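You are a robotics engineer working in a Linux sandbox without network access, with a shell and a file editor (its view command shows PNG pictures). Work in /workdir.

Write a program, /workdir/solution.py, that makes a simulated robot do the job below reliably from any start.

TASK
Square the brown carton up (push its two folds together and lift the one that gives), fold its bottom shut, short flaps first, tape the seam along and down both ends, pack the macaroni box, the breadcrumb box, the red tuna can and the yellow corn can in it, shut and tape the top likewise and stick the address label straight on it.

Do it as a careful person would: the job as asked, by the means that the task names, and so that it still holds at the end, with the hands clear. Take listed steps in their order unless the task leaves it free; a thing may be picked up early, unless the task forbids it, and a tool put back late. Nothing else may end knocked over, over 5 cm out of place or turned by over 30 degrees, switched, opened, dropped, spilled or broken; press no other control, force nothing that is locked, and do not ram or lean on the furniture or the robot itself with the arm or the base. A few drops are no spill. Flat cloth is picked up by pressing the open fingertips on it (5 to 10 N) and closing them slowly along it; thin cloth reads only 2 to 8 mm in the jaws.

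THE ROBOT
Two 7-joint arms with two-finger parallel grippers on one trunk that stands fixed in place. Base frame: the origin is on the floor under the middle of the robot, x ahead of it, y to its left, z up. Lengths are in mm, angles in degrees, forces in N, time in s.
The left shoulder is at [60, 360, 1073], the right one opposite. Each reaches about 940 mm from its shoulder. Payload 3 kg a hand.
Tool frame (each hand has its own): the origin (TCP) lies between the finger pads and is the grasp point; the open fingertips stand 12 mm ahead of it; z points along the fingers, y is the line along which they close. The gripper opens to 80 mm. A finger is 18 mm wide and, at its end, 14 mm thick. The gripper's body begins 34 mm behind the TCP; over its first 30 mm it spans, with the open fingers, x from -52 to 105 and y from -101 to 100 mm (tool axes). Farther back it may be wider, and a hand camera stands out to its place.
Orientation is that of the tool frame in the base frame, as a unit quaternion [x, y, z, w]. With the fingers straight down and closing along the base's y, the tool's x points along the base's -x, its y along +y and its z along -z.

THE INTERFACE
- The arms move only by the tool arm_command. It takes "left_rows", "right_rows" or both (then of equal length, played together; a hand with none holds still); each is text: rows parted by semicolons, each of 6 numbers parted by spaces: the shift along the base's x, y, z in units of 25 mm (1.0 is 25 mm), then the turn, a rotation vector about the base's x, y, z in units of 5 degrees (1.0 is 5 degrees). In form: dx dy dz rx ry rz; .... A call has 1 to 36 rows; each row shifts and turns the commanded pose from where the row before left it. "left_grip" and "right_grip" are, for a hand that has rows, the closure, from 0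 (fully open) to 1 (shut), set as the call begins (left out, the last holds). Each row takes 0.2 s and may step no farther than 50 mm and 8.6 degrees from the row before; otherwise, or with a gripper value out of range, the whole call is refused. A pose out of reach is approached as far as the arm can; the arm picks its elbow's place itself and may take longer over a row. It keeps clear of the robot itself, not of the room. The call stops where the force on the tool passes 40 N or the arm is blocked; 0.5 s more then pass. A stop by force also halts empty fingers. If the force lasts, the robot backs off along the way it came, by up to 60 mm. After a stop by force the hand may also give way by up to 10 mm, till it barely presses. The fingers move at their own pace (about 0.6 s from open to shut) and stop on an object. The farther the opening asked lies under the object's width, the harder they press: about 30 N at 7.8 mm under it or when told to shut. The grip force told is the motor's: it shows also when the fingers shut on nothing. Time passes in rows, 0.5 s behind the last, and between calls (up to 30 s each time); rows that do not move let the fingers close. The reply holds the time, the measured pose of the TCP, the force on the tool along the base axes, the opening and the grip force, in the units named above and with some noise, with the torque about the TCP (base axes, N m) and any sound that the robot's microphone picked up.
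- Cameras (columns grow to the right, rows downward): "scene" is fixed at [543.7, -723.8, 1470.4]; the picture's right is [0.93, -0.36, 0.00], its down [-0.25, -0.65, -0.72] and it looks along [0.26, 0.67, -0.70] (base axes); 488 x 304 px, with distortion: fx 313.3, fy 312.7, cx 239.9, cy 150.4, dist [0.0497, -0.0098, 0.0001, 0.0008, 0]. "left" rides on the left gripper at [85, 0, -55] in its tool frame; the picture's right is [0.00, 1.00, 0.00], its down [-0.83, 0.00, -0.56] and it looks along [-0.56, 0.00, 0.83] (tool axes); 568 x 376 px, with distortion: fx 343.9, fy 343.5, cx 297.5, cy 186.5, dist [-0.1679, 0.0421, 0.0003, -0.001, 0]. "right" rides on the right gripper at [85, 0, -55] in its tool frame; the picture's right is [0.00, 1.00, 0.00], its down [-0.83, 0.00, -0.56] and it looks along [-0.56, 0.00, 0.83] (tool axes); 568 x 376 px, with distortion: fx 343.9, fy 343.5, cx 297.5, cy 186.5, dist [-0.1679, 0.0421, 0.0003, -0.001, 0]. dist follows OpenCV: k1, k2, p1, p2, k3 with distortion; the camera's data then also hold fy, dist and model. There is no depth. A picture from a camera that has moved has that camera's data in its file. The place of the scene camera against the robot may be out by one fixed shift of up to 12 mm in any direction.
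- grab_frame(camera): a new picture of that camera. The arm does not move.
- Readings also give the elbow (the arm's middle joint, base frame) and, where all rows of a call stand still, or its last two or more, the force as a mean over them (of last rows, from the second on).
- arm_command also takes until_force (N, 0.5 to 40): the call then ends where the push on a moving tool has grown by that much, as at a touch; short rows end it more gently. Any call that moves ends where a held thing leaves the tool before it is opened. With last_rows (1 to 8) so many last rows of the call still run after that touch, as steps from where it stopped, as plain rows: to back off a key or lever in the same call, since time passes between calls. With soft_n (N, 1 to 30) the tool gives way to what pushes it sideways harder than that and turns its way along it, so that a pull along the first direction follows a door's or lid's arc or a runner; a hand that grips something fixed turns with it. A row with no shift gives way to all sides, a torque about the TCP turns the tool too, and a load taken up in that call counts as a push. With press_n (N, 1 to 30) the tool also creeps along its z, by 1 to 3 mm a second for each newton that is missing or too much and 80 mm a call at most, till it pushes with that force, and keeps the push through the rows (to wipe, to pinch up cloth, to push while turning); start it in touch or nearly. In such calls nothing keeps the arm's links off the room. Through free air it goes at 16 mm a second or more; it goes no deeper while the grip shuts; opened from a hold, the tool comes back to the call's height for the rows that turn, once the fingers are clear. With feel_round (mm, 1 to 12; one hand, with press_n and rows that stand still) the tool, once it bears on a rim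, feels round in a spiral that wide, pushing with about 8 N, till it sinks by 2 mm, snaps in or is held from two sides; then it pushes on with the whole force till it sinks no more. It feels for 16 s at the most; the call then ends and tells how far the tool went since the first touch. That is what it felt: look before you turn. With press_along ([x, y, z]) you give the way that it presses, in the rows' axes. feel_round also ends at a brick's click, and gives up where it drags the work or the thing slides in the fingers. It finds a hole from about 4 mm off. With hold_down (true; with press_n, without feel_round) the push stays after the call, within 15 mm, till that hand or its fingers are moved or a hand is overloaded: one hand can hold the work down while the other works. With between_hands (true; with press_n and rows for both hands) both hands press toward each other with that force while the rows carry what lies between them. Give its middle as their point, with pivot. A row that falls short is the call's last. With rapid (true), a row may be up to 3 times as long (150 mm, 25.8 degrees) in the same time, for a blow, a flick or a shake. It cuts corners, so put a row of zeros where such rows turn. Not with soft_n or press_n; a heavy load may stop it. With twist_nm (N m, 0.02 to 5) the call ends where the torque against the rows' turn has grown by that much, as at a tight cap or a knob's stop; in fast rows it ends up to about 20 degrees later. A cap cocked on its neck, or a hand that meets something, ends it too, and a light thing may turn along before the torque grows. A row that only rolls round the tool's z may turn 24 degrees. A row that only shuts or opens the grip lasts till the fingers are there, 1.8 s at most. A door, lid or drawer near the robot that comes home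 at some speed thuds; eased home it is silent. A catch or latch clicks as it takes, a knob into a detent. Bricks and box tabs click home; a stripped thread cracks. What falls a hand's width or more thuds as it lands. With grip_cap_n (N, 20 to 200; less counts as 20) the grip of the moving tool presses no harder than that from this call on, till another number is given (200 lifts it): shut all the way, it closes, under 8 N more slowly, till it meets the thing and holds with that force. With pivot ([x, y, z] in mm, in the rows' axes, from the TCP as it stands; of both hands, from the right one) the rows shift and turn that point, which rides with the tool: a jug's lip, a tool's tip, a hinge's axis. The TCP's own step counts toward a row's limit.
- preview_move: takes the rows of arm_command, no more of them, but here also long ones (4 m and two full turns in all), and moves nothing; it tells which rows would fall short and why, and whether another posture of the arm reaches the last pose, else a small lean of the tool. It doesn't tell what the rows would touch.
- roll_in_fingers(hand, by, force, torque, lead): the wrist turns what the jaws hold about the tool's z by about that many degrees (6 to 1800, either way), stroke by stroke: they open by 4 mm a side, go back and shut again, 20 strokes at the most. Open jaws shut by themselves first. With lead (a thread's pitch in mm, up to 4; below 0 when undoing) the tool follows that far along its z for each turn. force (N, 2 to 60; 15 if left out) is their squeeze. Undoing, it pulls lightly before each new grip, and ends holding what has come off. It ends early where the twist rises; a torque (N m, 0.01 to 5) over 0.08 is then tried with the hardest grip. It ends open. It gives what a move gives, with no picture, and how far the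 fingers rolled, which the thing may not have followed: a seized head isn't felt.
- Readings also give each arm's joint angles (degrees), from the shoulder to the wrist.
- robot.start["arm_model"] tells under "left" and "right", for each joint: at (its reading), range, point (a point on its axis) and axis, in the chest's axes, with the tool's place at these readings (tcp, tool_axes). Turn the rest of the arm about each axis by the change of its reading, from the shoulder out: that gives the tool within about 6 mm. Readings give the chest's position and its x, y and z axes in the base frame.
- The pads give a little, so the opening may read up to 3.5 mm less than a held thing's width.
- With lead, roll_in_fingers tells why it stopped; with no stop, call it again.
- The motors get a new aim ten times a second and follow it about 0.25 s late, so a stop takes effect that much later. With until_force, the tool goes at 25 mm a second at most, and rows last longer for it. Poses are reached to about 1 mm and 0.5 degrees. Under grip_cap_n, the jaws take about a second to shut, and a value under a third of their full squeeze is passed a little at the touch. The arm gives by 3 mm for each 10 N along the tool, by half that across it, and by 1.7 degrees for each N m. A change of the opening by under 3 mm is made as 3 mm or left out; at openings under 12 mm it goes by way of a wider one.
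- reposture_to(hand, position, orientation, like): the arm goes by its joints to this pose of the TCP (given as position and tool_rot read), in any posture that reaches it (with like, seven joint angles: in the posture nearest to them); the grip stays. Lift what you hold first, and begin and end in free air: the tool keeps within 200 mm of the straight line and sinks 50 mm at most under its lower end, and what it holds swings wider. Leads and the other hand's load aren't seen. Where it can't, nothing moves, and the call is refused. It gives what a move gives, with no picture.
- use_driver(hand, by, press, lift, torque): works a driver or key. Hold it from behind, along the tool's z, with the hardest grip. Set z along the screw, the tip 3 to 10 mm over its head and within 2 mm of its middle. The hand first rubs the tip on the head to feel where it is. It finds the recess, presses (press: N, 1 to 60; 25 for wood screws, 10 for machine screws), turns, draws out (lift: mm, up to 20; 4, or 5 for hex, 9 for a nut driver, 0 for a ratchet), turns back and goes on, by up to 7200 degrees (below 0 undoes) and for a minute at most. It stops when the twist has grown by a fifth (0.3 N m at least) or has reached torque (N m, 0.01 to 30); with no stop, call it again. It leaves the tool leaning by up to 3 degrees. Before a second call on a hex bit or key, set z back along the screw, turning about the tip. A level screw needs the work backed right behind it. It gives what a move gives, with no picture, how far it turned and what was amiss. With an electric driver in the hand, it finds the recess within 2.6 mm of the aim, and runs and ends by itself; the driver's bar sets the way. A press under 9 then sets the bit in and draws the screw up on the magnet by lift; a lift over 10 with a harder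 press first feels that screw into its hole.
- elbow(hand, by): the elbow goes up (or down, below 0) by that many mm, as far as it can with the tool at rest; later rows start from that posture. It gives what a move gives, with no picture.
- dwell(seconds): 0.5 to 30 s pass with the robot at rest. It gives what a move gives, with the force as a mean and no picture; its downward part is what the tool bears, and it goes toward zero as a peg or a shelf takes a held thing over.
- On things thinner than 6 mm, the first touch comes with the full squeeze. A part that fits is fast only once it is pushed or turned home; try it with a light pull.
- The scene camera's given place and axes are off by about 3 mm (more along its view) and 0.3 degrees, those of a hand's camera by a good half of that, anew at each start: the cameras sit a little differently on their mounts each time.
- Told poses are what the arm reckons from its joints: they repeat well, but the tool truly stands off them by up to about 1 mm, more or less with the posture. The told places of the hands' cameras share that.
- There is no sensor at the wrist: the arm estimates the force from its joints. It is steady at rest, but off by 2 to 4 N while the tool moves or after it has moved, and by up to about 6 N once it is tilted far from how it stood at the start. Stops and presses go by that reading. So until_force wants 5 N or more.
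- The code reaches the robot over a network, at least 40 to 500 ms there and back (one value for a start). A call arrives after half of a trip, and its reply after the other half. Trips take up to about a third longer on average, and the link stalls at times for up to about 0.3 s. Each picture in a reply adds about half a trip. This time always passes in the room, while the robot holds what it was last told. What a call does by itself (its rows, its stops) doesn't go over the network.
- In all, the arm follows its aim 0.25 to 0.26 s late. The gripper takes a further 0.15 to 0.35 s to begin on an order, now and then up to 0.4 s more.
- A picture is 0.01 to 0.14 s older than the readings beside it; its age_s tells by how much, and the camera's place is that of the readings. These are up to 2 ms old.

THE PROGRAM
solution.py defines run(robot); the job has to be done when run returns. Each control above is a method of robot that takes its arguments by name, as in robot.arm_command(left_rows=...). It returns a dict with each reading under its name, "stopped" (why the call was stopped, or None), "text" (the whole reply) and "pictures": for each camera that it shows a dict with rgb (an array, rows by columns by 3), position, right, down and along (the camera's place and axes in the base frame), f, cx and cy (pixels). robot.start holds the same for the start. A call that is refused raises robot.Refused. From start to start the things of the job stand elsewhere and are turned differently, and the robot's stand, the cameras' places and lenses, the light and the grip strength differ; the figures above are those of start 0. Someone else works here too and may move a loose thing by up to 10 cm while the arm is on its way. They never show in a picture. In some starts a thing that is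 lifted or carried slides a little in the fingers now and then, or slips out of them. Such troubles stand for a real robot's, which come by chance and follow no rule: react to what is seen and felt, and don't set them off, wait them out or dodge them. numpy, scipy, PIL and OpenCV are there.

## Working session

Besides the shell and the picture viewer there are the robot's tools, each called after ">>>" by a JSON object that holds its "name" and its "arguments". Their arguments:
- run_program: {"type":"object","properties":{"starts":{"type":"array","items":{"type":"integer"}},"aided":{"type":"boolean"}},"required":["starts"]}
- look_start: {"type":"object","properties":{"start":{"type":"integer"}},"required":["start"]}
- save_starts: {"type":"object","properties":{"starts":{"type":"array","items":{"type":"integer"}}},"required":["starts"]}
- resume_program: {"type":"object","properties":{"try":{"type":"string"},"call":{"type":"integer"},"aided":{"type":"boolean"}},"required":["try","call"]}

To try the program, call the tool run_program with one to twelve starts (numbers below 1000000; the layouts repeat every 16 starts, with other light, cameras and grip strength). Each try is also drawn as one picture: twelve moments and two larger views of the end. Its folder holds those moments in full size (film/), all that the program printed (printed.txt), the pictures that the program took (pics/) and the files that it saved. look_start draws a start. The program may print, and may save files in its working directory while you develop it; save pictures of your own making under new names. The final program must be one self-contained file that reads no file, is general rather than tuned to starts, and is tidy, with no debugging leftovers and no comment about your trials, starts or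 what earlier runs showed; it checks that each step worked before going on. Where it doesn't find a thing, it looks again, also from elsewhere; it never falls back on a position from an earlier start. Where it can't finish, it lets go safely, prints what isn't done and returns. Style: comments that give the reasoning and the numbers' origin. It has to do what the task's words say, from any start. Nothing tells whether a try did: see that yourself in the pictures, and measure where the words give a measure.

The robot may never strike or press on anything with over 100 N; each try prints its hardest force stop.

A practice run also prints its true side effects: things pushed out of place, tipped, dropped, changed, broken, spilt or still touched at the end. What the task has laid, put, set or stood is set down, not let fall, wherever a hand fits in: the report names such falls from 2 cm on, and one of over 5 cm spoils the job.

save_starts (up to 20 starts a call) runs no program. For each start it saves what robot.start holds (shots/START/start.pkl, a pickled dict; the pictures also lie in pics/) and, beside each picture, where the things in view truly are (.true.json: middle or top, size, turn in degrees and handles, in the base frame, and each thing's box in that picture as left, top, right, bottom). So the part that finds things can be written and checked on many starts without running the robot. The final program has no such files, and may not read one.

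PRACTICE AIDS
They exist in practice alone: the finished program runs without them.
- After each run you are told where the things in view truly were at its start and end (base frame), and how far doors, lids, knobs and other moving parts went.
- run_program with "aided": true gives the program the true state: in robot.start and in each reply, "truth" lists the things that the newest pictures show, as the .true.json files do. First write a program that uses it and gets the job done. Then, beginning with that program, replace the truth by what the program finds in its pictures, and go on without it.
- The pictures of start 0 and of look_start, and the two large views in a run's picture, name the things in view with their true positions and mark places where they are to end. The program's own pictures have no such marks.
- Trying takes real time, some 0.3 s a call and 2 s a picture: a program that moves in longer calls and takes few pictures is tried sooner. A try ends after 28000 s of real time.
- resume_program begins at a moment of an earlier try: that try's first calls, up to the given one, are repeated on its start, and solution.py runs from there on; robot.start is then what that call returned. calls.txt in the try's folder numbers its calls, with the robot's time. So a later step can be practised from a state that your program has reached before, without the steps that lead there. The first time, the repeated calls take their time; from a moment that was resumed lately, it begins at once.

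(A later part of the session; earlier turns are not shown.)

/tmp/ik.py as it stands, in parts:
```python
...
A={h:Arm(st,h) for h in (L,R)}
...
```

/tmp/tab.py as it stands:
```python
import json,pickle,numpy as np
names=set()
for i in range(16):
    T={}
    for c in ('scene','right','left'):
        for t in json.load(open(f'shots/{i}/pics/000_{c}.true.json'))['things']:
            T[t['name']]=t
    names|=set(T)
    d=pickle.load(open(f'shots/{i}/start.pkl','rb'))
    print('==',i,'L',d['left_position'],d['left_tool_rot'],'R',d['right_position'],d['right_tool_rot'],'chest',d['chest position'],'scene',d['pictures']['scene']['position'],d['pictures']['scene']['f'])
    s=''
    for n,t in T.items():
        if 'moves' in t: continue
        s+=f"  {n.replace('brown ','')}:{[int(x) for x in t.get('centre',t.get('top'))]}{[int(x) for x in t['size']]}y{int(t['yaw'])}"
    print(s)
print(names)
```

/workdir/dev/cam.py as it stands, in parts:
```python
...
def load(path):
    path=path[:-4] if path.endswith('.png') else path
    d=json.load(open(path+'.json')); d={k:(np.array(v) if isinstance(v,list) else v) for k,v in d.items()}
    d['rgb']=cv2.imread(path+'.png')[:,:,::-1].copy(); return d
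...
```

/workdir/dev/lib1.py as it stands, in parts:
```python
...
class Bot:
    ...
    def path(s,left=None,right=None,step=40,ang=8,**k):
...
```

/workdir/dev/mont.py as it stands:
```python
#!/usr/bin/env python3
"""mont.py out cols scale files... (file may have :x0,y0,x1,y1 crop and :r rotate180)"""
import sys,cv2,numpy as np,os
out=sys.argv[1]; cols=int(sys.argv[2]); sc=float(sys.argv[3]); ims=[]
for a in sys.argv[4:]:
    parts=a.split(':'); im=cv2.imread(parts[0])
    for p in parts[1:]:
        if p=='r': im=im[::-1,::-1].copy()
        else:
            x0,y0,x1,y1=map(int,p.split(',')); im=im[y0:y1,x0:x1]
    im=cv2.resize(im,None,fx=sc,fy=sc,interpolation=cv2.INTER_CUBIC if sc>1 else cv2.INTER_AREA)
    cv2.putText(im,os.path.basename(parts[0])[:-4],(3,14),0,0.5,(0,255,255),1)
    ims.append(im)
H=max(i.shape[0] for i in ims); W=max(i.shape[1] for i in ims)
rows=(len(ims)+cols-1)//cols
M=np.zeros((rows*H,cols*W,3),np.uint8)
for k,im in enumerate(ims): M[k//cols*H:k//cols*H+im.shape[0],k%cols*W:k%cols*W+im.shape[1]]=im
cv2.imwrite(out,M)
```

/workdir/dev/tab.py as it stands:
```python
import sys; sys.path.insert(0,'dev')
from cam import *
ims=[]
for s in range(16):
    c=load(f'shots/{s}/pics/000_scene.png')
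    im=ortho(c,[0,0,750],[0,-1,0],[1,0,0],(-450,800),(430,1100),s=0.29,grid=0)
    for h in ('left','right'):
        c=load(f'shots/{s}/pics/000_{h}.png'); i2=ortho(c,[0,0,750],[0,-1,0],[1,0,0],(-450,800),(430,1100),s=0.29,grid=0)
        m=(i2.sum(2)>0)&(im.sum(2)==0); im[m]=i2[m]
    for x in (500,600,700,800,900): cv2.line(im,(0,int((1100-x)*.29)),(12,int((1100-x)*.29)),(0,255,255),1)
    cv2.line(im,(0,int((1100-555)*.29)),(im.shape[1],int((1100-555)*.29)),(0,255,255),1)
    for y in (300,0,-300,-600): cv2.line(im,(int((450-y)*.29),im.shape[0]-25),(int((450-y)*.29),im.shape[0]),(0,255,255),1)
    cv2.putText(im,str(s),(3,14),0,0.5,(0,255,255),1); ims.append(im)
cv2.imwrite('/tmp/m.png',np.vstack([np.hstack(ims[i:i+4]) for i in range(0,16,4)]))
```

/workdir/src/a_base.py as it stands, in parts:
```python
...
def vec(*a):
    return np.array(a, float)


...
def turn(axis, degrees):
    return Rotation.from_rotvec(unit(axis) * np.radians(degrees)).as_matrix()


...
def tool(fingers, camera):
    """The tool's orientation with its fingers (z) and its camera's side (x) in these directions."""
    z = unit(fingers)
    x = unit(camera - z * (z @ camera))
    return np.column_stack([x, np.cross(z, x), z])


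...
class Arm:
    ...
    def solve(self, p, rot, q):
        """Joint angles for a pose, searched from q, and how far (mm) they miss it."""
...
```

```bash
cd /workdir && cat dev/lay.py; python3 dev/lay.py; cp /tmp/m.png /tmp/lay.png; python3 dev/tab.py; cat runs/026_start11/log.txt | cut -c1-260 | head -70
```

```text
import json,glob,numpy as np,cv2,pickle
S=0.42;W=int(1150*S);H=int(560*S)
M=np.full((H*4+0,W*4//4*3,3),255,np.uint8)
M=np.full((H*6,W*3,3),255,np.uint8)
def px(p): return (int((400-p[1])*S),int((1050-p[0])*S))
for s in range(16):
    T={}
    for f in glob.glob(f'shots/{s}/pics/*.true.json')+glob.glob(f'shots/{s}/*.true.json'):
        d=json.load(open(f)); d=d if isinstance(d,list) else d.get('things',d)
        for t in d: T[t['name']]=t
    im=np.full((H,W,3),235,np.uint8)
    for y in range(-700,401,100): cv2.line(im,px((1050,y)),px((490,y)),(200,200,200) if y else (120,120,120),1)
    for x in range(500,1051,100): cv2.line(im,px((x,400)),px((x,-750)),(200,200,200),1)
    def rect(c,yaw,a,b,col,o=(0,0)):
        e=np.array([np.cos(np.radians(yaw)),np.sin(np.radians(yaw))]); n=np.array([-e[1],e[0]]); c=np.array(c[:2])+e*o[0]+n*o[1]
        cv2.fillPoly(im,[np.array([px(c+i*e*a/2+j*n*b/2) for i,j in((1,1),(1,-1),(-1,-1),(-1,1))])],col)
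    for n,t in T.items():
        c=t.get('centre'); y=t.get('yaw')
        if n=='brown carton': rect(c,y,370,250,(90,140,190),(75,0))
        if n=='macaroni box': rect(c,y,110,54,(200,60,0))
        if n=='breadcrumb box': rect(c,y,90,50,(0,120,255))
        if 'can' in n and 'goal' not in n: cv2.circle(im,px(c),int(27*S),(0,0,220) if 'red' in n else (0,200,220),-1)
        if n=='label feeder': rect(c,y,120,118,(50,50,50))
        if n=='red tape gun': rect(c,y,300,125,(0,0,160))
    cv2.putText(im,str(s),(3,14),0,0.5,(0,0,0),1); cv2.rectangle(im,(0,0),(W-1,H-1),(0,0,0),1)
    M[s//3*H:s//3*H+H,s%3*W:s%3*W+W]=im
cv2.imwrite('/tmp/m.png',M)
#86 t186 l e1.2/0.1 670.6 52.9 1071.8 F 0.8 1.0 -5.1 T -0.51 -0.30 -0.09 g80.0 q 12 19 3 103 69 61 66 
#86 t186 r e1.5/0.2 669.5 -309.4 1069.5 F -0.9 -0.1 1.8 T -0.33 -0.28 -0.31 g80.0 q -19 18 9 104 56 81 58 
#87 t188 r e1.6/0.4 669.2 -131.7 986.3 F -1.4 0.8 0.4 T -0.18 -0.03 -0.25 g80.0 q 0 20 14 108 39 49 77 
#87 t188 l e1.6/0.3 626.5 18.8 963.8 F 1.7 1.0 -5.3 T -0.59 -0.29 0.01 g80.0 q 9 27 8 112 90 64 42 
#88 t190 r e1.3/0.4 669.9 -131.6 928.3 F 0.2 0.8 3.8 T -0.33 -0.15 -0.16 g80.0 q 0 26 16 109 40 43 74 
#89 pic scene
   TRUTH back W 92@[674, -52, 876]; back b -34; back t 0; brown carton [668, -205, 876] y0 t90; front b -35; front t 0; left W 88@[559, -129, 876]; left b 102; right W 88@[783, -128, 876]; right b 101
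#90 t192 l e1.3/0.4 626.0 -34.9 991.8 F 2.6 3.9 -4.9 T -0.70 -0.18 -0.24 g80.0 q 13 27 11 108 92 59 46 
#90 t192 r  668.5 -132.2 928.6 F -1.4 -1.2 3.7 T -0.37 -0.09 -0.13 g80.0 q 0 26 16 109 40 43 74 
#91 pic scene
   TRUTH back W 92@[673, -53, 877]; back b -2; back t 0; brown carton [667, -206, 876] y0 t90; front b -35; left W 88@[558, -130, 877]; left b 102; left t -0; right W 88@[782, -129, 877]; right b 101
#92 t195 l e3.7/0.6 625.7 -81.9 978.9 F 2.4 4.2 -0.3 T -0.67 -0.26 -0.01 g79.9 q 19 30 10 103 93 54 47 
#92 t195 r  668.7 -131.5 928.5 F -0.5 -0.4 3.2 T -0.33 -0.04 -0.17 g80.0 q 0 26 16 109 40 43 74 
#93 pic scene
   TRUTH back W 92@[672, -57, 876]; back b 42; back t -0; brown carton [668, -211, 876] y1 t90; front b -35; left W 88@[558, -135, 876]; left b 102; left t -0; right W 88@[782, -133, 876]; right b 101
#94 t198 r e2.0/0.3 668.5 -150.2 1060.9 F -0.4 0.6 0.8 T -0.17 0.03 -0.18 g80.0 q -2 14 14 105 37 57 82 
#95 pic scene
   TRUTH back W 93@[672, -59, 876]; back b 41; back t -1; brown carton [668, -212, 876] y1 t90; front b -35; left W 87@[558, -136, 876]; left b 83; left t -0; right W 87@[782, -134, 876]; right b 88
#96 t200 l e7.1/0.5 626.3 -102.0 942.5 F -0.1 1.1 6.3 T -0.47 0.02 0.06 g80.0 q 27 33 6 99 76 41 63 
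#97 pic scene
   TRUTH back W 92@[673, -57, 876]; back b 90; back t 1; brown carton [668, -211, 876] y1 t90; front b -35; left W 88@[558, -135, 876]; left b 90; left t -0; right W 88@[782, -133, 876]; right b 90
#98 t203 r e1.3/0.4 739.0 -275.5 962.8 F -2.2 0.1 2.0 T -0.44 -0.08 -0.50 g0.0 q -21 43 16 88 63 81 51 
#99 t206 r e2.5/0.3 739.9 -200.3 988.6 F -0.1 -3.2 2.5 T -0.59 -0.15 -0.49 g0.0 q -16 39 18 91 67 75 53 
#99 t206 l  627.2 -100.4 942.6 F 1.1 2.8 6.7 T -0.45 -0.04 0.04 g79.9 q 27 33 6 99 76 41 63 
#100 pic scene
   TRUTH back W 93@[672, -53, 877]; back b 90; back t 2; brown carton [671, -207, 877] y2 t90; front b 17; left W 87@[560, -134, 876]; left b 90; left t -0; right W 87@[784, -126, 877]; right b 90
#101 t210 r e3.0/0.5 739.1 -155.1 943.1 F -1.7 -1.4 5.9 T -0.34 -0.12 -0.27 g0.0 q -5 37 14 92 55 59 61 
#101 t210 l  626.8 -100.7 942.6 F 0.9 2.4 6.3 T -0.47 -0.01 -0.02 g79.9 q 27 33 6 99 76 41 63 
#102 pic scene
   TRUTH back W 93@[671, -51, 876]; back b 90; brown carton [672, -205, 876] y3 t90; front b 90; left W 87@[560, -133, 876]; left b 90; left t -0; right W 87@[784, -122, 876]; right b 90; right t -0
#103 t212 l e0.8/0.1 625.6 -63.3 993.5 F 1.7 1.8 -4.9 T -0.57 -0.17 -0.21 g80.0 q 15 28 11 105 93 57 47 
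#104 t214 l e0.9/0.1 598.6 -106.7 1013.3 F 0.3 0.8 -3.6 T -0.36 -0.36 -0.09 g62.0 q 37 23 11 107 86 -1 88 
#105 t218 l e9.5/0.8 599.0 -125.9 942.5 F -0.5 -0.1 13.0 T -0.36 -0.35 0.15 g62.0 q 44 33 3 96 119 0 57 
#106 pic scene
   TRUTH back W 92@[671, -52, 876]; back b 90; brown carton [672, -205, 876] y3 t90; front b 90; left W 88@[560, -134, 876]; left b 90; left t -0; right W 88@[784, -123, 876]; right b 90; right t -0
#107 t220 r e1.8/0.5 738.7 -254.3 1019.6 F -1.4 -0.1 1.2 T -0.36 -0.11 -0.46 g0.0 q -14 32 12 91 56 74 60 
#107 t220 l  599.0 -126.0 942.5 F -1.0 0.4 13.2 T -0.38 -0.33 0.10 g62.0 q 44 33 3 96 119 0 57 
#108 pic scene
   TRUTH back W 92@[671, -52, 876]; back b 90; back t 2; brown carton [672, -205, 876] y3 t90; front b 90; left W 88@[560, -134, 876]; left b 90; left t -0; right W 88@[784, -123, 876]; right b 90
MARK hold call 108 real 150
#109 t225 r e1.6/0.5 705.2 -523.3 779.0 F 0.5 -1.2 0.8 T 0.02 0.12 -0.10 g60.0 q -17 44 3 98 -4 37 -21 
#110 t226 r e1.4/0.3 704.4 -522.6 778.4 F 1.5 -1.5 1.3 T 0.05 0.17 -0.15 g21.8 q -17 44 3 98 -4 37 -21 
#111 t229 r e2.6/0.8 704.3 -523.4 977.4 F 0.6 -0.2 -4.8 T -0.21 0.46 -0.07 g21.8 q -19 25 5 97 -3 58 -22 
[ 674.  -129.3  927. ]
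#112 t235 r e2.8/0.3 834.5 -131.8 1055.7 F -1.6 -0.2 -1.1 T -0.75 0.17 -0.59 g21.8 q -11 59 25 57 70 78 62 
#113 t237 r e3.0/2.4 808.8 -132.1 1056.8 F 4.3 0.2 -1.1 T -0.36 -0.99 -0.52 g21.8 q -14 53 27 69 72 77 56 
#114 t242 r e3.7/0.8 744.4 -130.8 1131.9 F -0.7 0.5 6.5 T -0.38 -0.19 -0.67 g21.8 q -20 35 30 88 77 77 49 heard: rip, rip, rip, rip
#115 t244 l e1.8/0.3 665.2 -66.0 961.0 F 1.1 1.1 -3.7 T -0.67 -0.26 -0.07 g80.0 q 18 35 8 96 85 53 53 
#116 t246 l e9.2/0.5 665.3 -67.1 940.9 F -0.5 1.3 10.9 T -0.70 0.00 -0.14 g80.0 q 18 38 8 95 86 53 51 
#117 t251 r e2.2/1.0 473.3 -131.5 1104.2 F -1.7 0.1 3.0 T -0.50 -0.23 -0.55 g21.8 q -29 -9 31 145 94 92 1 heard: rip, rip, rip, rip
#118 t259 r e2.7/1.5 396.0 -130.8 971.2 F -7.9 0.3 -2.3 T -0.43 0.92 -0.66 g21.8 q -29 3 33 157 92 87 -43 heard: rip, rip
#119 t262 r e2.6/0.4 404.1 -131.8 1206.2 F -2.2 -0.8 -2.0 T -0.44 0.12 -0.77 g21.8 q -25 -35 24 154 99 101 29 heard: snap
#120 t269 r e2.7/0.6 705.7 -524.1 797.8 F 0.8 -0.6 -3.6 T -0.13 0.39 -0.01 g21.8 q -15 42 1 98 -2 38 -23 
#121 t271 r e2.8/0.6 705.6 -524.3 779.2 F 0.7 -1.3 -2.7 T -0.03 0.30 -0.08 g21.8 q -15 44 1 98 -2 37 -23 
#122 t272 r e3.1/0.6 705.9 -524.4 778.8 F 0.4 -1.7 0.9 T 0.17 0.02 -0.12 g59.9 q -15 44 1 98 -2 37 -23 
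#123 t274 r e2.9/0.6 705.4 -523.8 978.1 F 0.3 -1.9 -0.1 T 0.15 0.10 -0.15 g59.9 q -15 25 1 97 -1 57 -23 
#124 t275 l e1.5/0.1 665.2 8.0 1000.7 F 1.3 1.3 -4.9 T -0.59 -0.23 -0.20 g80.0 q 12 27 6 103 82 59 54 
#125 pic scene
   TRUTH back W 92@[672, -50, 876]; back b 90; back t 2; brown carton [675, -204, 876] y3 t90; front b 90; left W 88@[562, -133, 876]; left b 90; red tape gun [749, -500, 779] y10 t0; right W 88@[785, -120, 876]; right b 90
MARK taped call 125 real 336
```

View /workdir/start0/pics/000_scene.png

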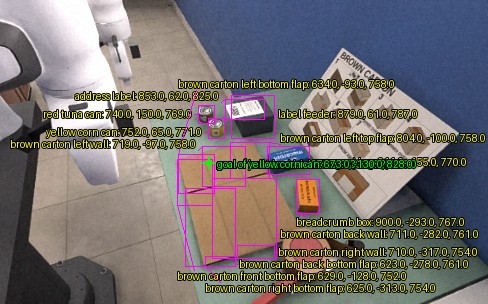

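View /tmp/lay.png

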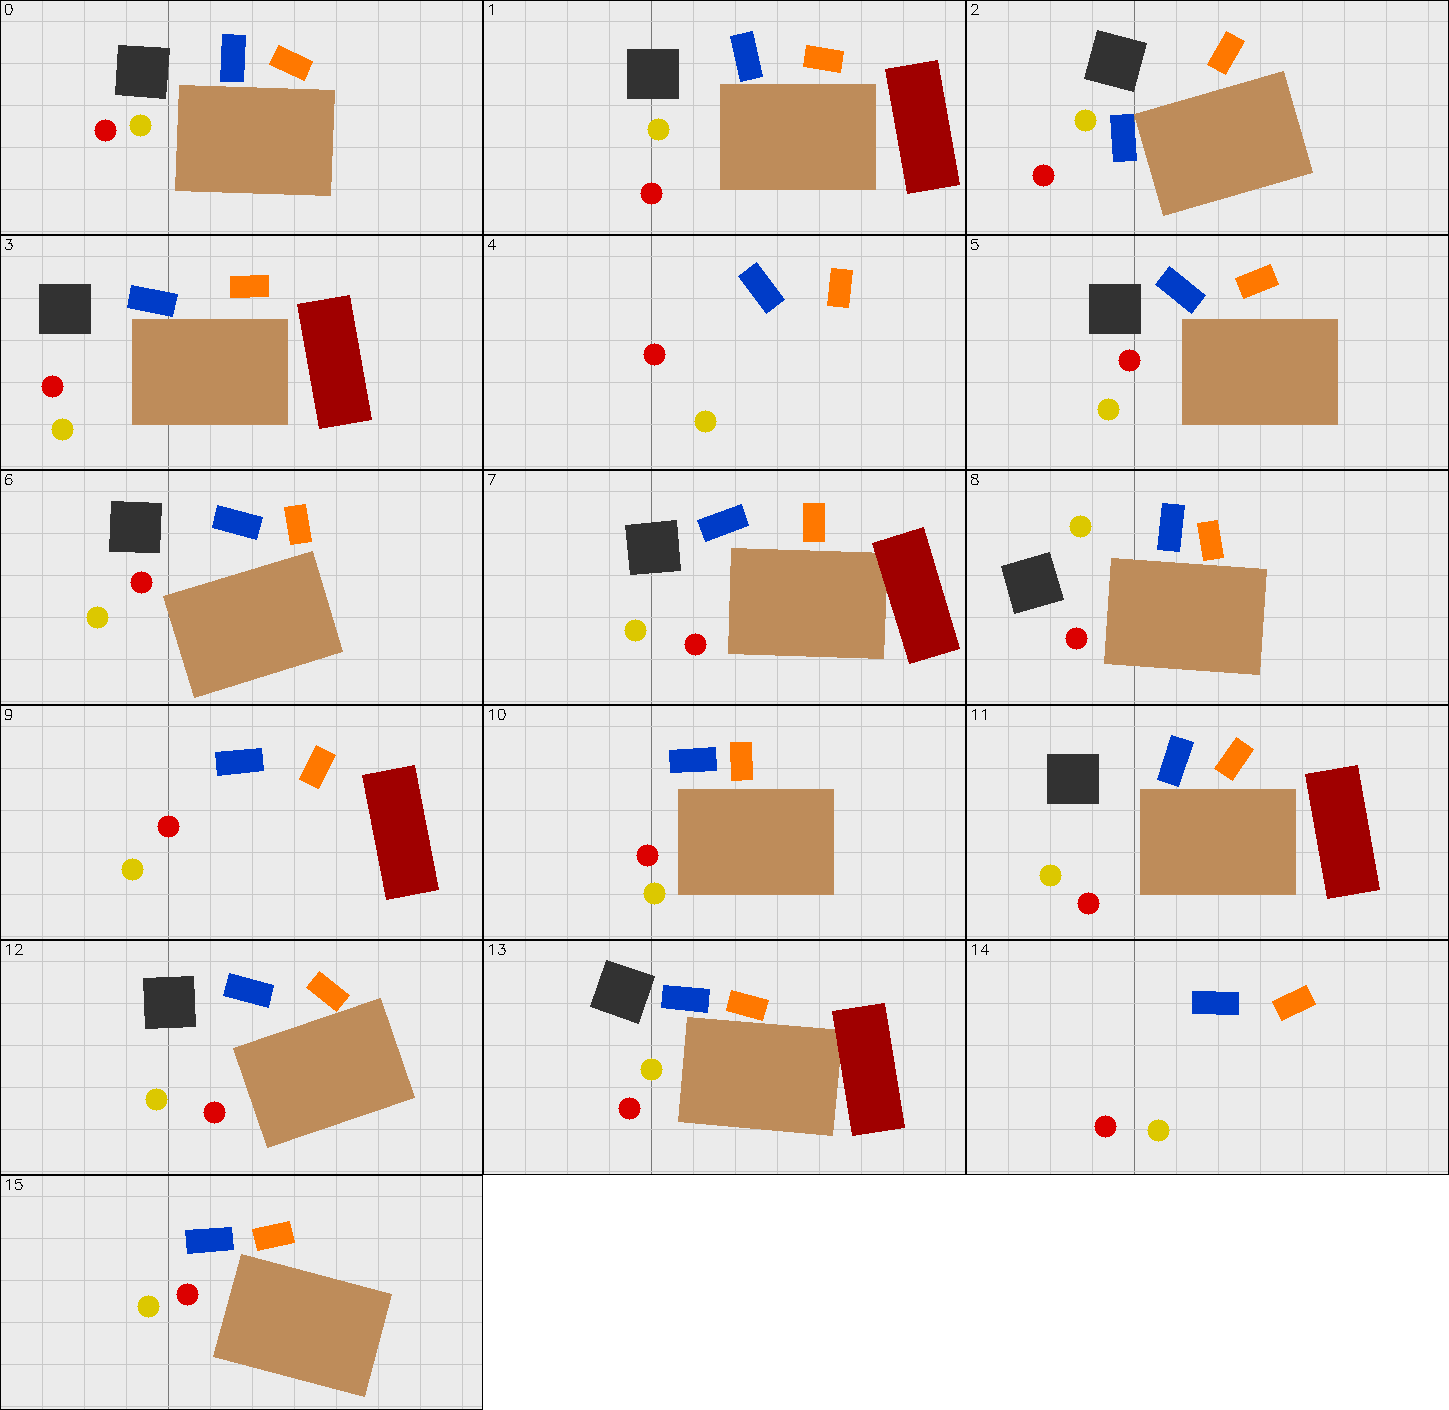

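View /tmp/m.png

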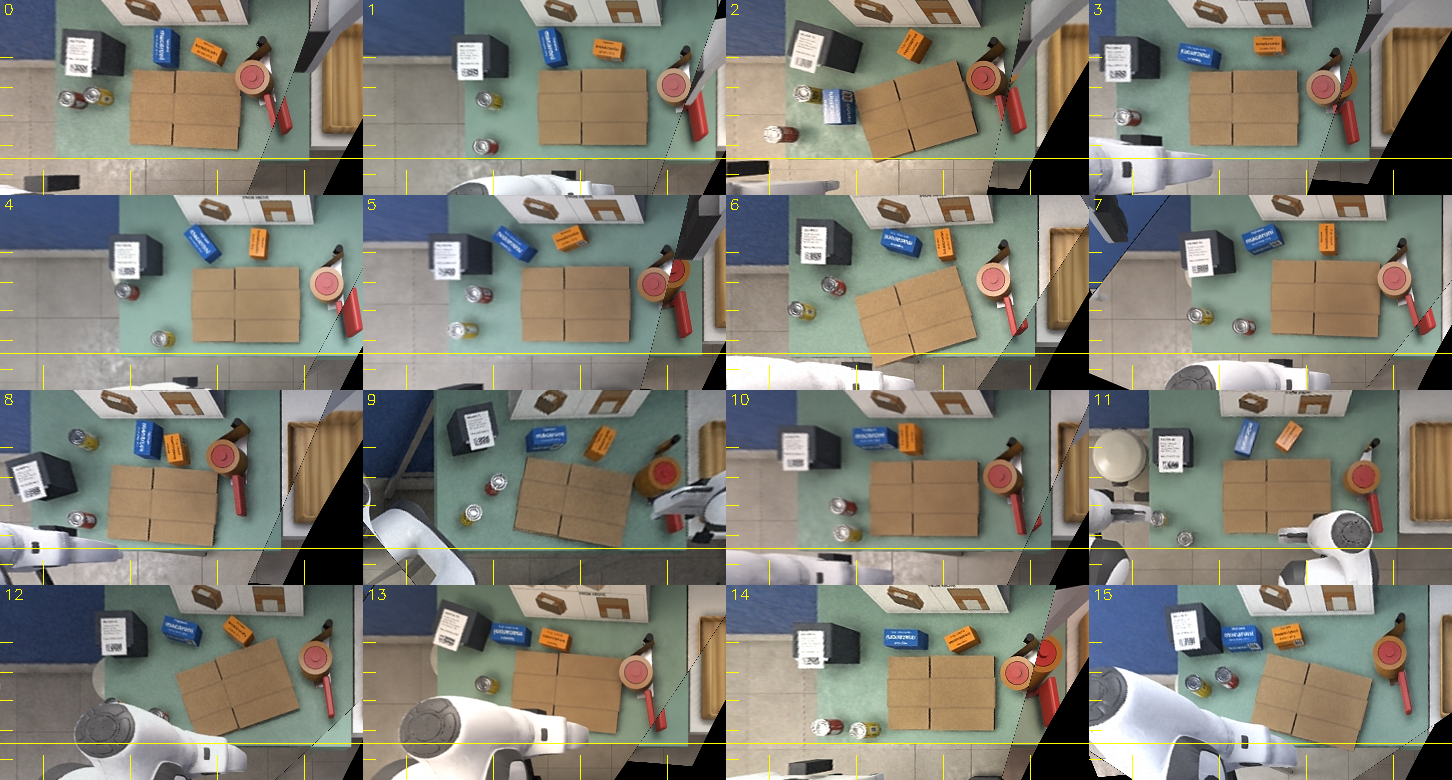

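```bash
cd /workdir && cat > /tmp/t.py <<'E'
import json,glob,numpy as np
for s in range(16):
    T={}
    for f in glob.glob(f'shots/{s}/pics/*.true.json'):
        d=json.load(open(f)); d=d if isinstance(d,list) else d.get('things',d)
        for t in d: T[t['name']]=t
    o=f'{s:2d} '
    for n in ('brown carton','macaroni box','breadcrumb box','red tuna can','yellow corn can','label feeder','red tape gun'):
        t=T.get(n)
        if not t: o+='| -- '; continue
        c=t['centre']; o+=f"| {n[:4]} {c[0]:.0f},{c[1]:.0f}"
        if 'can' not in n: o+=f" y{t['yaw']:.0f}"
        if 'box' in n: o+=f" r{np.hypot(c[0]-60,c[1]+360):.0f}/{np.hypot(c[0]-60,c[1]-360):.0f} rel{(t['yaw']-np.degrees(np.arctan2(c[1]+360,c[0]-60))+90)%180-90:.0f}"
        o+=' '
    print(o)
print(T['macaroni box']); print(T['red tuna can']); print([k for k in T])
E
python3 /tmp/t.py; cat /tmp/ik.py | head -40; nproc; free -g
```

```text
 0 | brow 718,-132 y-92 | maca 911,-155 y178 r875/995 rel-16 | brea 900,-293 y-114 r843/1064 rel61 | red  740,150 | yell 752,65 | labe 879,61 y-94 | -- 
 1 | brow 723,-275 y-90 | maca 915,-227 y-168 r865/1037 rel3 | brea 909,-411 y-99 r851/1147 rel84 | red  589,-2 | yell 741,-17 | labe 874,-5 y-90 | red  747,-646 y10 
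 2 | brow 688,-141 y-74 | maca 721,25 y3 r765/741 rel-27 | brea 924,-219 y150 r875/1040 rel-39 | red  631,216 | yell 762,115 | labe 904,44 y-105 | -- 
 3 | brow 723,-25 y-90 | maca 893,37 y79 r923/893 rel54 | brea 928,-194 y-89 r884/1030 rel80 | red  689,276 | yell 588,251 | labe 874,245 y-90 | red  747,-396 y10 
 4 | -- | maca 924,-263 y-142 r869/1065 rel32 | brea 924,-450 y175 r869/1184 rel1 | red  765,-9 | yell 605,-130 | -- | -- 
 5 | brow 723,-225 y-90 | maca 919,-110 y51 r895/979 rel35 | brea 939,-292 y-68 r882/1094 rel-72 | red  752,11 | yell 634,60 | labe 874,45 y-90 | -- 
 6 | brow 661,-131 y-73 | maca 926,-165 y75 r888/1013 rel62 | brea 920,-310 y9 r861/1090 rel6 | red  783,64 | yell 700,169 | labe 914,77 y-92 | -- 
 7 | brow 735,-298 y-92 | maca 924,-172 y-70 r884/1015 rel-82 | brea 925,-388 y1 r865/1144 rel3 | red  634,-107 | yell 668,37 | labe 865,-5 y-85 | red  751,-632 y17 
 8 | brow 706,-48 y-94 | maca 913,-88 y174 r895/963 rel-24 | brea 882,-182 y9 r841/985 rel-3 | red  649,137 | yell 915,127 | labe 781,242 y-74 | -- 
 9 | -- | maca 915,-171 y-85 r876/1006 rel83 | brea 902,-356 y-27 r842/1105 rel-27 | red  761,-2 | yell 658,84 | -- | red  746,-553 y11 
10 | brow 723,-175 y-90 | maca 918,-100 y-87 r897/974 rel76 | brea 916,-215 y-178 r868/1031 rel-8 | red  691,9 | yell 601,-8 | -- | -- 
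11 | brow 723,-125 y-90 | maca 917,-98 y162 r896/972 rel-35 | brea 922,-239 y145 r870/1050 rel-43 | red  578,109 | yell 645,199 | labe 874,145 y-90 | red  747,-496 y10 
12 | brow 709,-301 y-71 | maca 929,-192 y-105 r885/1029 rel64 | brea 927,-381 y-129 r867/1141 rel52 | red  639,-111 | yell 671,27 | labe 901,-4 y-88 | -- 
13 | brow 732,-185 y-95 | maca 910,-82 y84 r894/958 rel66 | brea 894,-229 y75 r844/1021 rel66 | red  650,51 | yell 742,-2 | labe 927,68 y-109 | red  742,-518 y9 
14 | -- | maca 900,-194 y89 r856/1006 rel78 | brea 900,-381 y116 r840/1120 rel-63 | red  606,68 | yell 596,-59 | -- | -- 
15 | brow 711,-248 y-105 | maca 895,-99 y-86 r875/953 rel77 | brea 905,-251 y-78 r852/1043 rel-85 | red  766,-46 | yell 737,47 | -- | -- 
{'name': 'macaroni box', 'centre': [895.0, -99.0, 770.0], 'size': [110.0, 54.0, 40.0], 'yaw': -86.0, 'tilt': 0, 'foot_top_z': [750.0, 790.0], 'box': [170, 274, 202, 315]}
{'name': 'red tuna can', 'centre': [766.0, -46.0, 769.0], 'size': [55.0, 55.0, 38.0], 'yaw': 28.0, 'tilt': 0, 'foot_top_z': [750.0, 788.0], 'box': [157, 216, 201, 262]}
['brown carton', 'macaroni box', 'brown carton inside', 'breadcrumb box', 'red tuna can', 'yellow corn can', 'address label', 'brown carton back bottom flap', 'brown carton right bottom flap', 'brown carton front bottom flap', 'brown carton left bottom flap', 'brown carton back wall', 'brown carton left wall', 'brown carton back top flap']
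import sys,pickle; sys.path.insert(0,'/workdir/src')
from a_base import *
np.set_printoptions(precision=0,suppress=True,linewidth=200)
st=pickle.load(open('/workdir/shots/11/start.pkl','rb'))
A={h:Arm(st,h) for h in (L,R)}
def sim(h,poses,q=None,n=8):
    a=A[h]; q=a.at if q is None else q; p0,r0=a.forward(q)[:2]
    for p,r in poses:
        w=turn_between(r0,r); worst=0
        for k in range(1,n+1):
            q,e=a.solve(p0+(p-p0)*k/n,Rotation.from_rotvec(np.radians(w*k/n)).as_matrix()@r0,q); worst=max(worst,e)
        print(h,p,q,'e%.0f worst %.0f'%(e,worst),'elbow',a.forward(q)[2][3]); p0,r0=p,r
    return q
if __name__=='__main__':
  for ya in (0,-25,-40):
    for y in (-125,-325):
      print(ya,y)
      r=tool(heading(ya),Y)
      sim(L,[(vec(650,-15,765),tool(-Z,Y)),(vec(500,y,850),r),(vec(540,y,752),r),(vec(600,y,900),turn(Y,45)@r),(vec(620,y,980),turn(Y,90)@r),(vec(675,y+75,980),turn(Z,-90)@turn(Y,90)@r)])
2
               total        used        free      shared  buff/cache   available
Mem:               3           0           3           0           0           3
Swap:              0           0           0
```

```bash
cd /workdir && grep -n "preview" dev/*.py | head -5; cat > /tmp/t.py <<'E'
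import sys,time; sys.path.insert(0,'/tmp')
from ik import *
a=A[R]
def reach(rot_of,z,tipd=12):
    q=np.array([0,50,0,80,0,60,-170.]); best=0
    for r in range(740,960,2):
        rot=rot_of; p=vec(60+r,-360,z)-tipd*rot[:,2]
        q,e=a.solve(p,rot,q)
        if e<1: best=r; qb=q
        elif best: break
    return best,qb
t=time.time()
for lam in (0,10,20,30,40,45,50,55,60):
    print(lam,*reach(turn(Y,-lam)@tool(-Z,X),790))
for lam in (0,20,33):
  for rho in (0,8,12,16,20):
    print('lean',lam,'roll',rho,*reach(turn(Y,-rho)@turn(X,lam)@tool(-Z,Y),778),*reach(turn(Y,-rho)@turn(X,-lam)@tool(-Z,-Y),778))
print(time.time()-t)
E
python3 /tmp/t.py; grep -h "joints allow" -r runs/002_start0/*.txt | head -3; ls runs/026_start11 runs/026_start11/pics | head -40
```

```text
0 804 [  -1.   77.    2.   32.   -2.   70. -180.]
10 840 [  -0.   80.    1.   30.   -1.   60. -180.]
20 868 [  -1.   80.    2.   33.   -2.   46. -179.]
30 892 [  -1.   85.    2.   30.   -3.   35. -179.]
40 906 [  -1.   86.    3.   33.   -4.   21. -178.]
45 910 [  -1.   87.    3.   33.   -5.   15. -178.]
50 912 [   0.   89.   -0.   32.    0.    8. -180.]
55 912 [   0.   92.   -0.   30.   -0.    3. -180.]
60 908 [   0.   93.   -0.   32.    0.   -5. -180.]
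right joints allow a turn about the tool's z of: [120.0, -260.0]
dict_keys(['stopped', 'text', 't', 'left_position', 'left_tool_rot', 'left_contact_force', 'left_wrist_torque', 'left_finger_gap', 'left_grasp_force', 'left_joint angles', 'left_elbow', 'right_position', 'right_tool_rot', 'right_contact_force', 'right_wrist_torque', 'right_finger_gap', 'right_grasp_force', 'right_joint angles', 'right_elbow', "right joints allow a turn about the tool's z of", 'chest position', 'chest axes', 'truth', 'pictures']) dict_keys([])
right joints allow a turn about the tool's z of: [120.0, -230.0]
runs/026_start11:
calls.txt
ck_hold.pkl
ck_taped.pkl
film
film.png
log.txt
pics
printed.txt
solution.py

runs/026_start11/pics:
112_scene.json
112_scene.png
116_scene.json
116_scene.png
118_scene.json
118_scene.png
120_scene.json
120_scene.png
122_scene.json
122_scene.png
124_scene.json
124_scene.png
127_scene.json
127_scene.png
129_scene.json
129_scene.png
133_scene.json
133_scene.png
135_scene.json
135_scene.png
155_scene.json
155_scene.pngTraceback (most recent call last):
  File "/tmp/t.py", line 17, in <module>
    print('lean',lam,'roll',rho,*reach(turn(Y,-rho)@turn(X,lam)@tool(-Z,Y),778),*reach(turn(Y,-rho)@turn(X,-lam)@tool(-Z,-Y),778))
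                                 ~~~~~^^^^^^^^^^^^^^^^^^^^^^^^^^^^^^^^^^^^^^^^^
  File "/tmp/t.py", line 11, in reach
    return best,qb
                ^^
UnboundLocalError: cannot access local variable 'qb' where it is not associated with a value
```

```bash
cd /workdir && cat > /tmp/t.py <<'E'
import sys,time; sys.path.insert(0,'/tmp')
from ik import *
a=A[R]
def reach(rot,z,q7):
    q=np.array([0,50,0,80,0,60,q7]); best=0; qb=q
    for r in range(700,960,2):
        p=vec(60+r,-360,z)-12*rot[:,2]
        q,e=a.solve(p,rot,q)
        if e<1: best=r; qb=q
        elif best: break
    return best,qb
t=time.time()
for lam in (0,20,33):
  for rho in (0,8,12,16,20):
    print('lean',lam,'roll',rho,*reach(turn(Y,-rho)@turn(X,lam)@tool(-Z,Y),778,90.),*reach(turn(Y,-rho)@turn(X,-lam)@tool(-Z,-Y),778,-90.))
print(time.time()-t)
E
python3 /tmp/t.py; tail -5 runs/026_start11/calls.txt | cut -c1-200; cat runs/026_start11/pics/155_scene.json; grep -rn "fall short\|fell short" runs/*/log.txt runs/*/printed.txt | cut -c1-420 | head -4
```

```text
lean 0 roll 0 804 [-0. 80.  0. 30. -0. 70. 90.] 804 [ -0.  80.   0.  30.  -0.  70. -90.]
lean 0 roll 8 832 [-0. 81.  0. 30. -0. 61. 90.] 832 [ -0.  81.   0.  30.  -0.  61. -90.]
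lean 0 roll 12 844 [ 0. 81.  0. 31. -0. 56. 90.] 844 [  0.  81.   0.  31.  -0.  56. -90.]
lean 0 roll 16 856 [ 0. 82.  0. 31. -0. 51. 90.] 856 [  0.  82.   0.  31.  -0.  51. -90.]
lean 0 roll 20 866 [ 0. 81.  0. 34. -0. 45. 90.] 866 [  0.  81.   0.  34.  -0.  45. -90.]
lean 20 roll 0 798 [-8. 79. 10. 33. 11. 71. 80.] 798 [  8.  79. -10.  33. -11.  71. -80.]
lean 20 roll 8 826 [-9. 82. 16. 30.  6. 63. 79.] 826 [  9.  82. -16.  30.  -6.  63. -79.]
lean 20 roll 12 838 [-9. 83. 16. 30.  7. 59. 77.] 838 [  9.  83. -16.  30.  -7.  59. -77.]
lean 20 roll 16 850 [-10.  84.  19.  30.   4.  55.  76.] 848 [  8.  81. -13.  33. -11.  53. -74.]
lean 20 roll 20 860 [-9. 84. 18. 30.  7. 50. 73.] 860 [  9.  84. -18.  30.  -7.  50. -73.]
lean 33 roll 0 790 [-13.  81.  16.  32.  18.  74.  75.] 790 [ 13.  81. -16.  32. -18.  74. -75.]
lean 33 roll 8 814 [-13.  82.  18.  33.  18.  66.  70.] 814 [ 13.  82. -18.  33. -18.  66. -70.]
lean 33 roll 12 826 [-13.  83.  19.  31.  18.  63.  68.] 826 [ 13.  83. -19.  31. -18.  63. -68.]
lean 33 roll 16 836 [-13.  83.  21.  32.  18.  59.  65.] 836 [ 13.  83. -21.  32. -18.  59. -65.]
lean 33 roll 20 846 [-13.  84.  22.  32.  18.  55.  62.] 846 [ 13.  84. -22.  32. -18.  55. -62.]
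0.9110827445983887
121 270.6 s arm_command
122 272.1 s arm_command
123 273.7 s arm_command
124 274.9 s arm_command
125 275.0 s grab_frame
{"position": [566.9, -96.3, 1823.9], "right": [-0.1536, -0.9881, 0.0], "down": [-0.9816, 0.1526, -0.1147], "along": [0.1133, -0.0176, -0.9934], "f": 252.6, "cx": 239.9, "cy": 150.4, "fy": 252.2, "dist": [0.0497, -0.0098, 0.0001, 0.0008, 0], "model": "radial", "age_s": 0.092}
```

```bash
cd /workdir && python3 dev/mont.py /tmp/m.png 3 0.9 shots/{0,2,6,9,11,13}/pics/000_right.png
```

```text
(no output)
```

View /tmp/m.png

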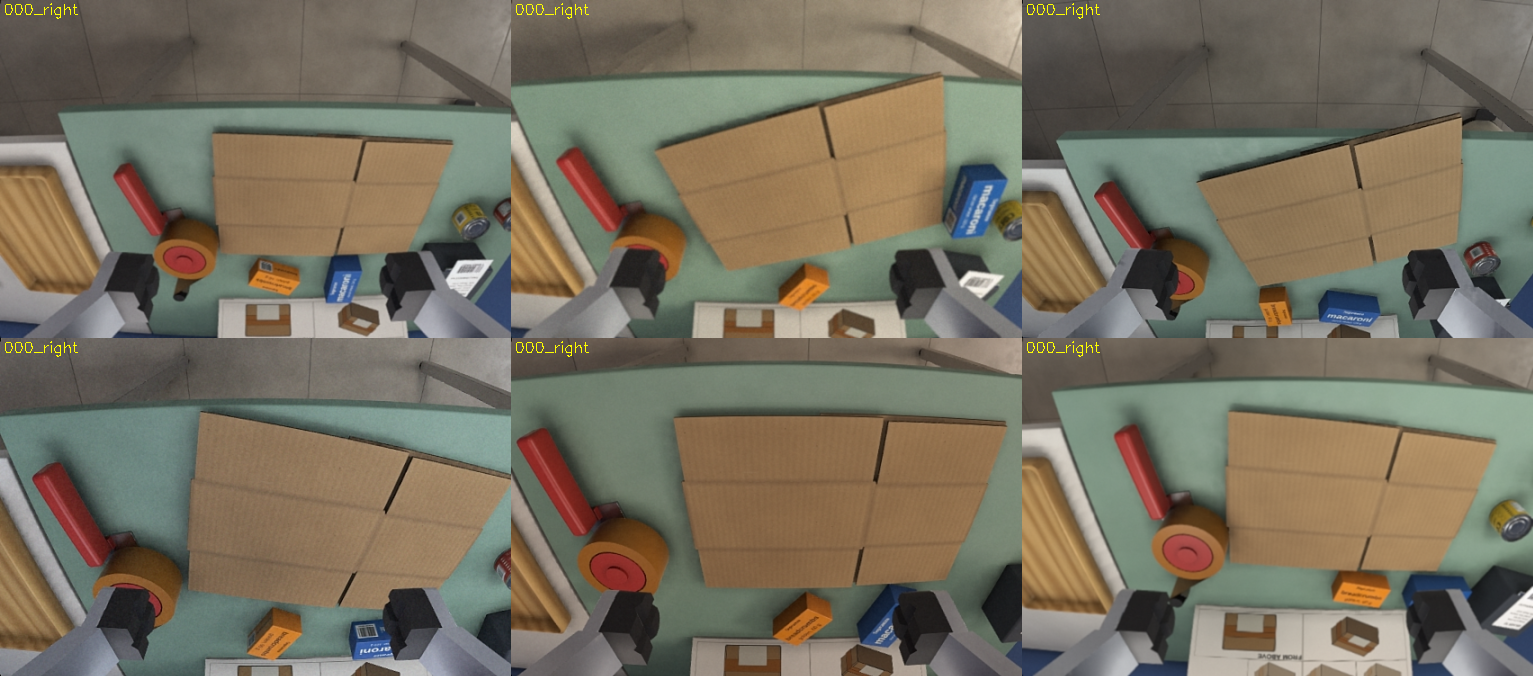

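```bash
cd /workdir && cut -c1-230 runs/027_start11/log.txt; cut -c1-200 runs/028_start11/log.txt | head -24; ls runs/027_start11/pics; python3 dev/mont.py /tmp/m.png 3 0.85 $(ls runs/027_start11/pics/*left.png | head -6)
```

```text
#126 t278 l e1.2/0.2 700.8 145.9 1020.0 F 0.1 -1.1 -2.2 T -0.13 -0.12 0.13 g80.0 q 21 24 -3 91 1 63 17 
#127 pic left
   TRUTH address label [848, 145, 825] y-90 t0; label feeder [874, 145, 787] y-90 t0
#128 t284 l e2.7/0.2 738.4 147.3 892.9 F 1.6 -0.6 -2.9 T -0.13 -0.26 0.29 g40.0 q 57 47 -50 112 -41 -17 -13 
#129 t287 l e1.6/0.2 798.2 146.1 833.5 F -1.1 0.1 -2.9 T -0.06 -0.37 0.11 g40.0 q 44 58 -40 95 -39 -13 -13 
#130 pic left
   TRUTH address label [848, 145, 825] y-90 t0; label feeder [874, 145, 787] y-90 t0
MARK at call 130 real 208
#131 t289 l e15.1/1.5 800.1 145.6 847.8 F -4.2 1.6 18.2 T -0.09 -0.98 0.01 g0.7 q 46 58 -42 95 -38 -15 -13 
#132 pic left
   TRUTH address label [853, 144, 836] y-90 t0; label feeder [876, 144, 787] y-90 t0
#133 t290 l e7.4/1.0 801.2 145.6 849.1 F 5.2 -1.7 5.8 T 0.00 -0.84 0.16 g0.2 q 44 57 -41 95 -39 -14 -13 
#134 pic left
   TRUTH address label [854, 144, 837] y-90 t0; label feeder [876, 144, 787] y-90 t0
#135 t292 l e1.4/0.2 778.0 146.1 872.9 F 0.6 -0.3 -3.0 T 0.01 -0.24 0.15 g0.2 q 47 51 -42 102 -41 -13 -14 
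#136 pic left
   TRUTH address label [829, 145, 849] y-90 t24; label feeder [876, 144, 787] y-90 t0
#137 t295 l e1.8/0.2 698.4 146.2 932.7 F -1.1 -0.5 -2.4 T -0.16 -0.30 0.16 g0.2 q 67 40 -57 122 -40 -16 -15 
#138 pic left
   TRUTH address label [735, 145, 888] y-90 t53; label feeder [876, 144, 787] y-90 t0
#139 t299 l e1.3/0.5 605.3 -91.6 1028.3 F -0.7 -0.3 -2.7 T -0.08 -0.36 0.19 g0.2 q 90 30 -54 111 -33 17 -13 
#140 pic left
   TRUTH address label [642, -92, 984] y-90 t54
#141 pic right
   TRUTH address label [642, -92, 984] y-90 t54
MARK held call 141 real 240
#142 t300 l e1.6/0.3 637.4 -95.0 1030.2 F -0.5 -1.5 -1.4 T -0.11 -0.24 0.31 g0.2 q 84 33 -49 105 -28 20 -15 
#143 t303 l e1.3/0.1 629.2 -95.7 1004.8 F 0.2 -1.3 -2.7 T 0.02 -0.31 0.27 g0.2 q 85 35 -50 106 -29 18 -12 
#144 pic left
   TRUTH address label [673, -94, 967] y-87 t43
#145 t306 l e1.1/0.1 610.8 -96.3 957.3 F 0.0 -0.8 -2.8 T -0.05 -0.34 0.35 g0.2 q 88 40 -53 110 -28 13 -8 
#146 pic left
   TRUTH address label [664, -95, 943] y-87 t1
#147 t311 r e1.7/0.4 701.7 -97.7 969.0 F -1.4 0.6 1.3 T -0.19 -0.22 -0.43 g0.0 q 2 31 11 98 57 57 63 
#148 t313 r e4.3/0.6 702.1 -97.6 944.1 F -2.4 0.5 9.6 T -0.31 -0.06 -0.16 g0.0 q 2 33 11 98 58 56 60 
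#149 pic left
   TRUTH address label [664, -94, 943] y-86 t3; label feeder [876, 144, 787] y-90 t0
#150 t314 l e1.0/0.2 610.5 -96.3 957.6 F 0.0 -0.1 -2.9 T -0.16 -0.37 0.20 g12.2 q 88 40 -53 110 -28 13 -8 
#151 pic left
   TRUTH address label [662, -94, 940] y-86 t3; label feeder [876, 144, 787] y-90 t0
#152 t316 l e0.6/0.1 603.2 -97.2 964.4 F 0.0 -1.1 -3.0 T -0.01 -0.33 0.14 g12.2 q 90 39 -54 111 -29 14 -7 
#153 t318 l e1.3/0.2 588.9 -97.5 977.5 F 0.1 -0.8 -3.2 T -0.13 -0.32 0.16 g12.2 q 93 37 -56 113 -30 15 -7 
#154 pic left
   TRUTH address label [659, -95, 930] y-86 t3; label feeder [876, 144, 787] y-90 t0
#155 t319 l e1.8/0.1 522.6 -100.8 1037.9 F 0.0 -0.6 -1.7 T -0.04 -0.24 0.23 g12.2 q 111 25 -67 120 -37 24 -3 
#156 t320 r e1.5/0.4 662.0 -99.9 984.7 F -1.6 0.7 1.2 T -0.33 -0.07 -0.36 g0.0 q 1 23 12 107 59 56 61 
#157 t322 r e4.3/0.6 662.6 -99.7 943.9 F -2.4 -0.9 9.9 T -0.05 -0.21 -0.31 g0.0 q 1 27 12 107 61 54 57 
#158 pic left
   TRUTH address label [659, -95, 929] y-86 t0; label feeder [876, 144, 787] y-90 t0
#159 t323 r e2.2/0.4 622.0 -102.6 984.4 F -2.6 1.1 0.9 T -0.24 -0.20 -0.47 g0.0 q 1 17 13 116 62 55 58 
161_scene.json
161_scene.png
163_left.json
163_left.png
166_left.json
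166_left.png
169_left.json
169_left.png
171_left.json
171_left.png
173_left.json
173_left.png
175_left.json
175_left.png
177_left.json
177_left.png
178_right.json
178_right.png
```

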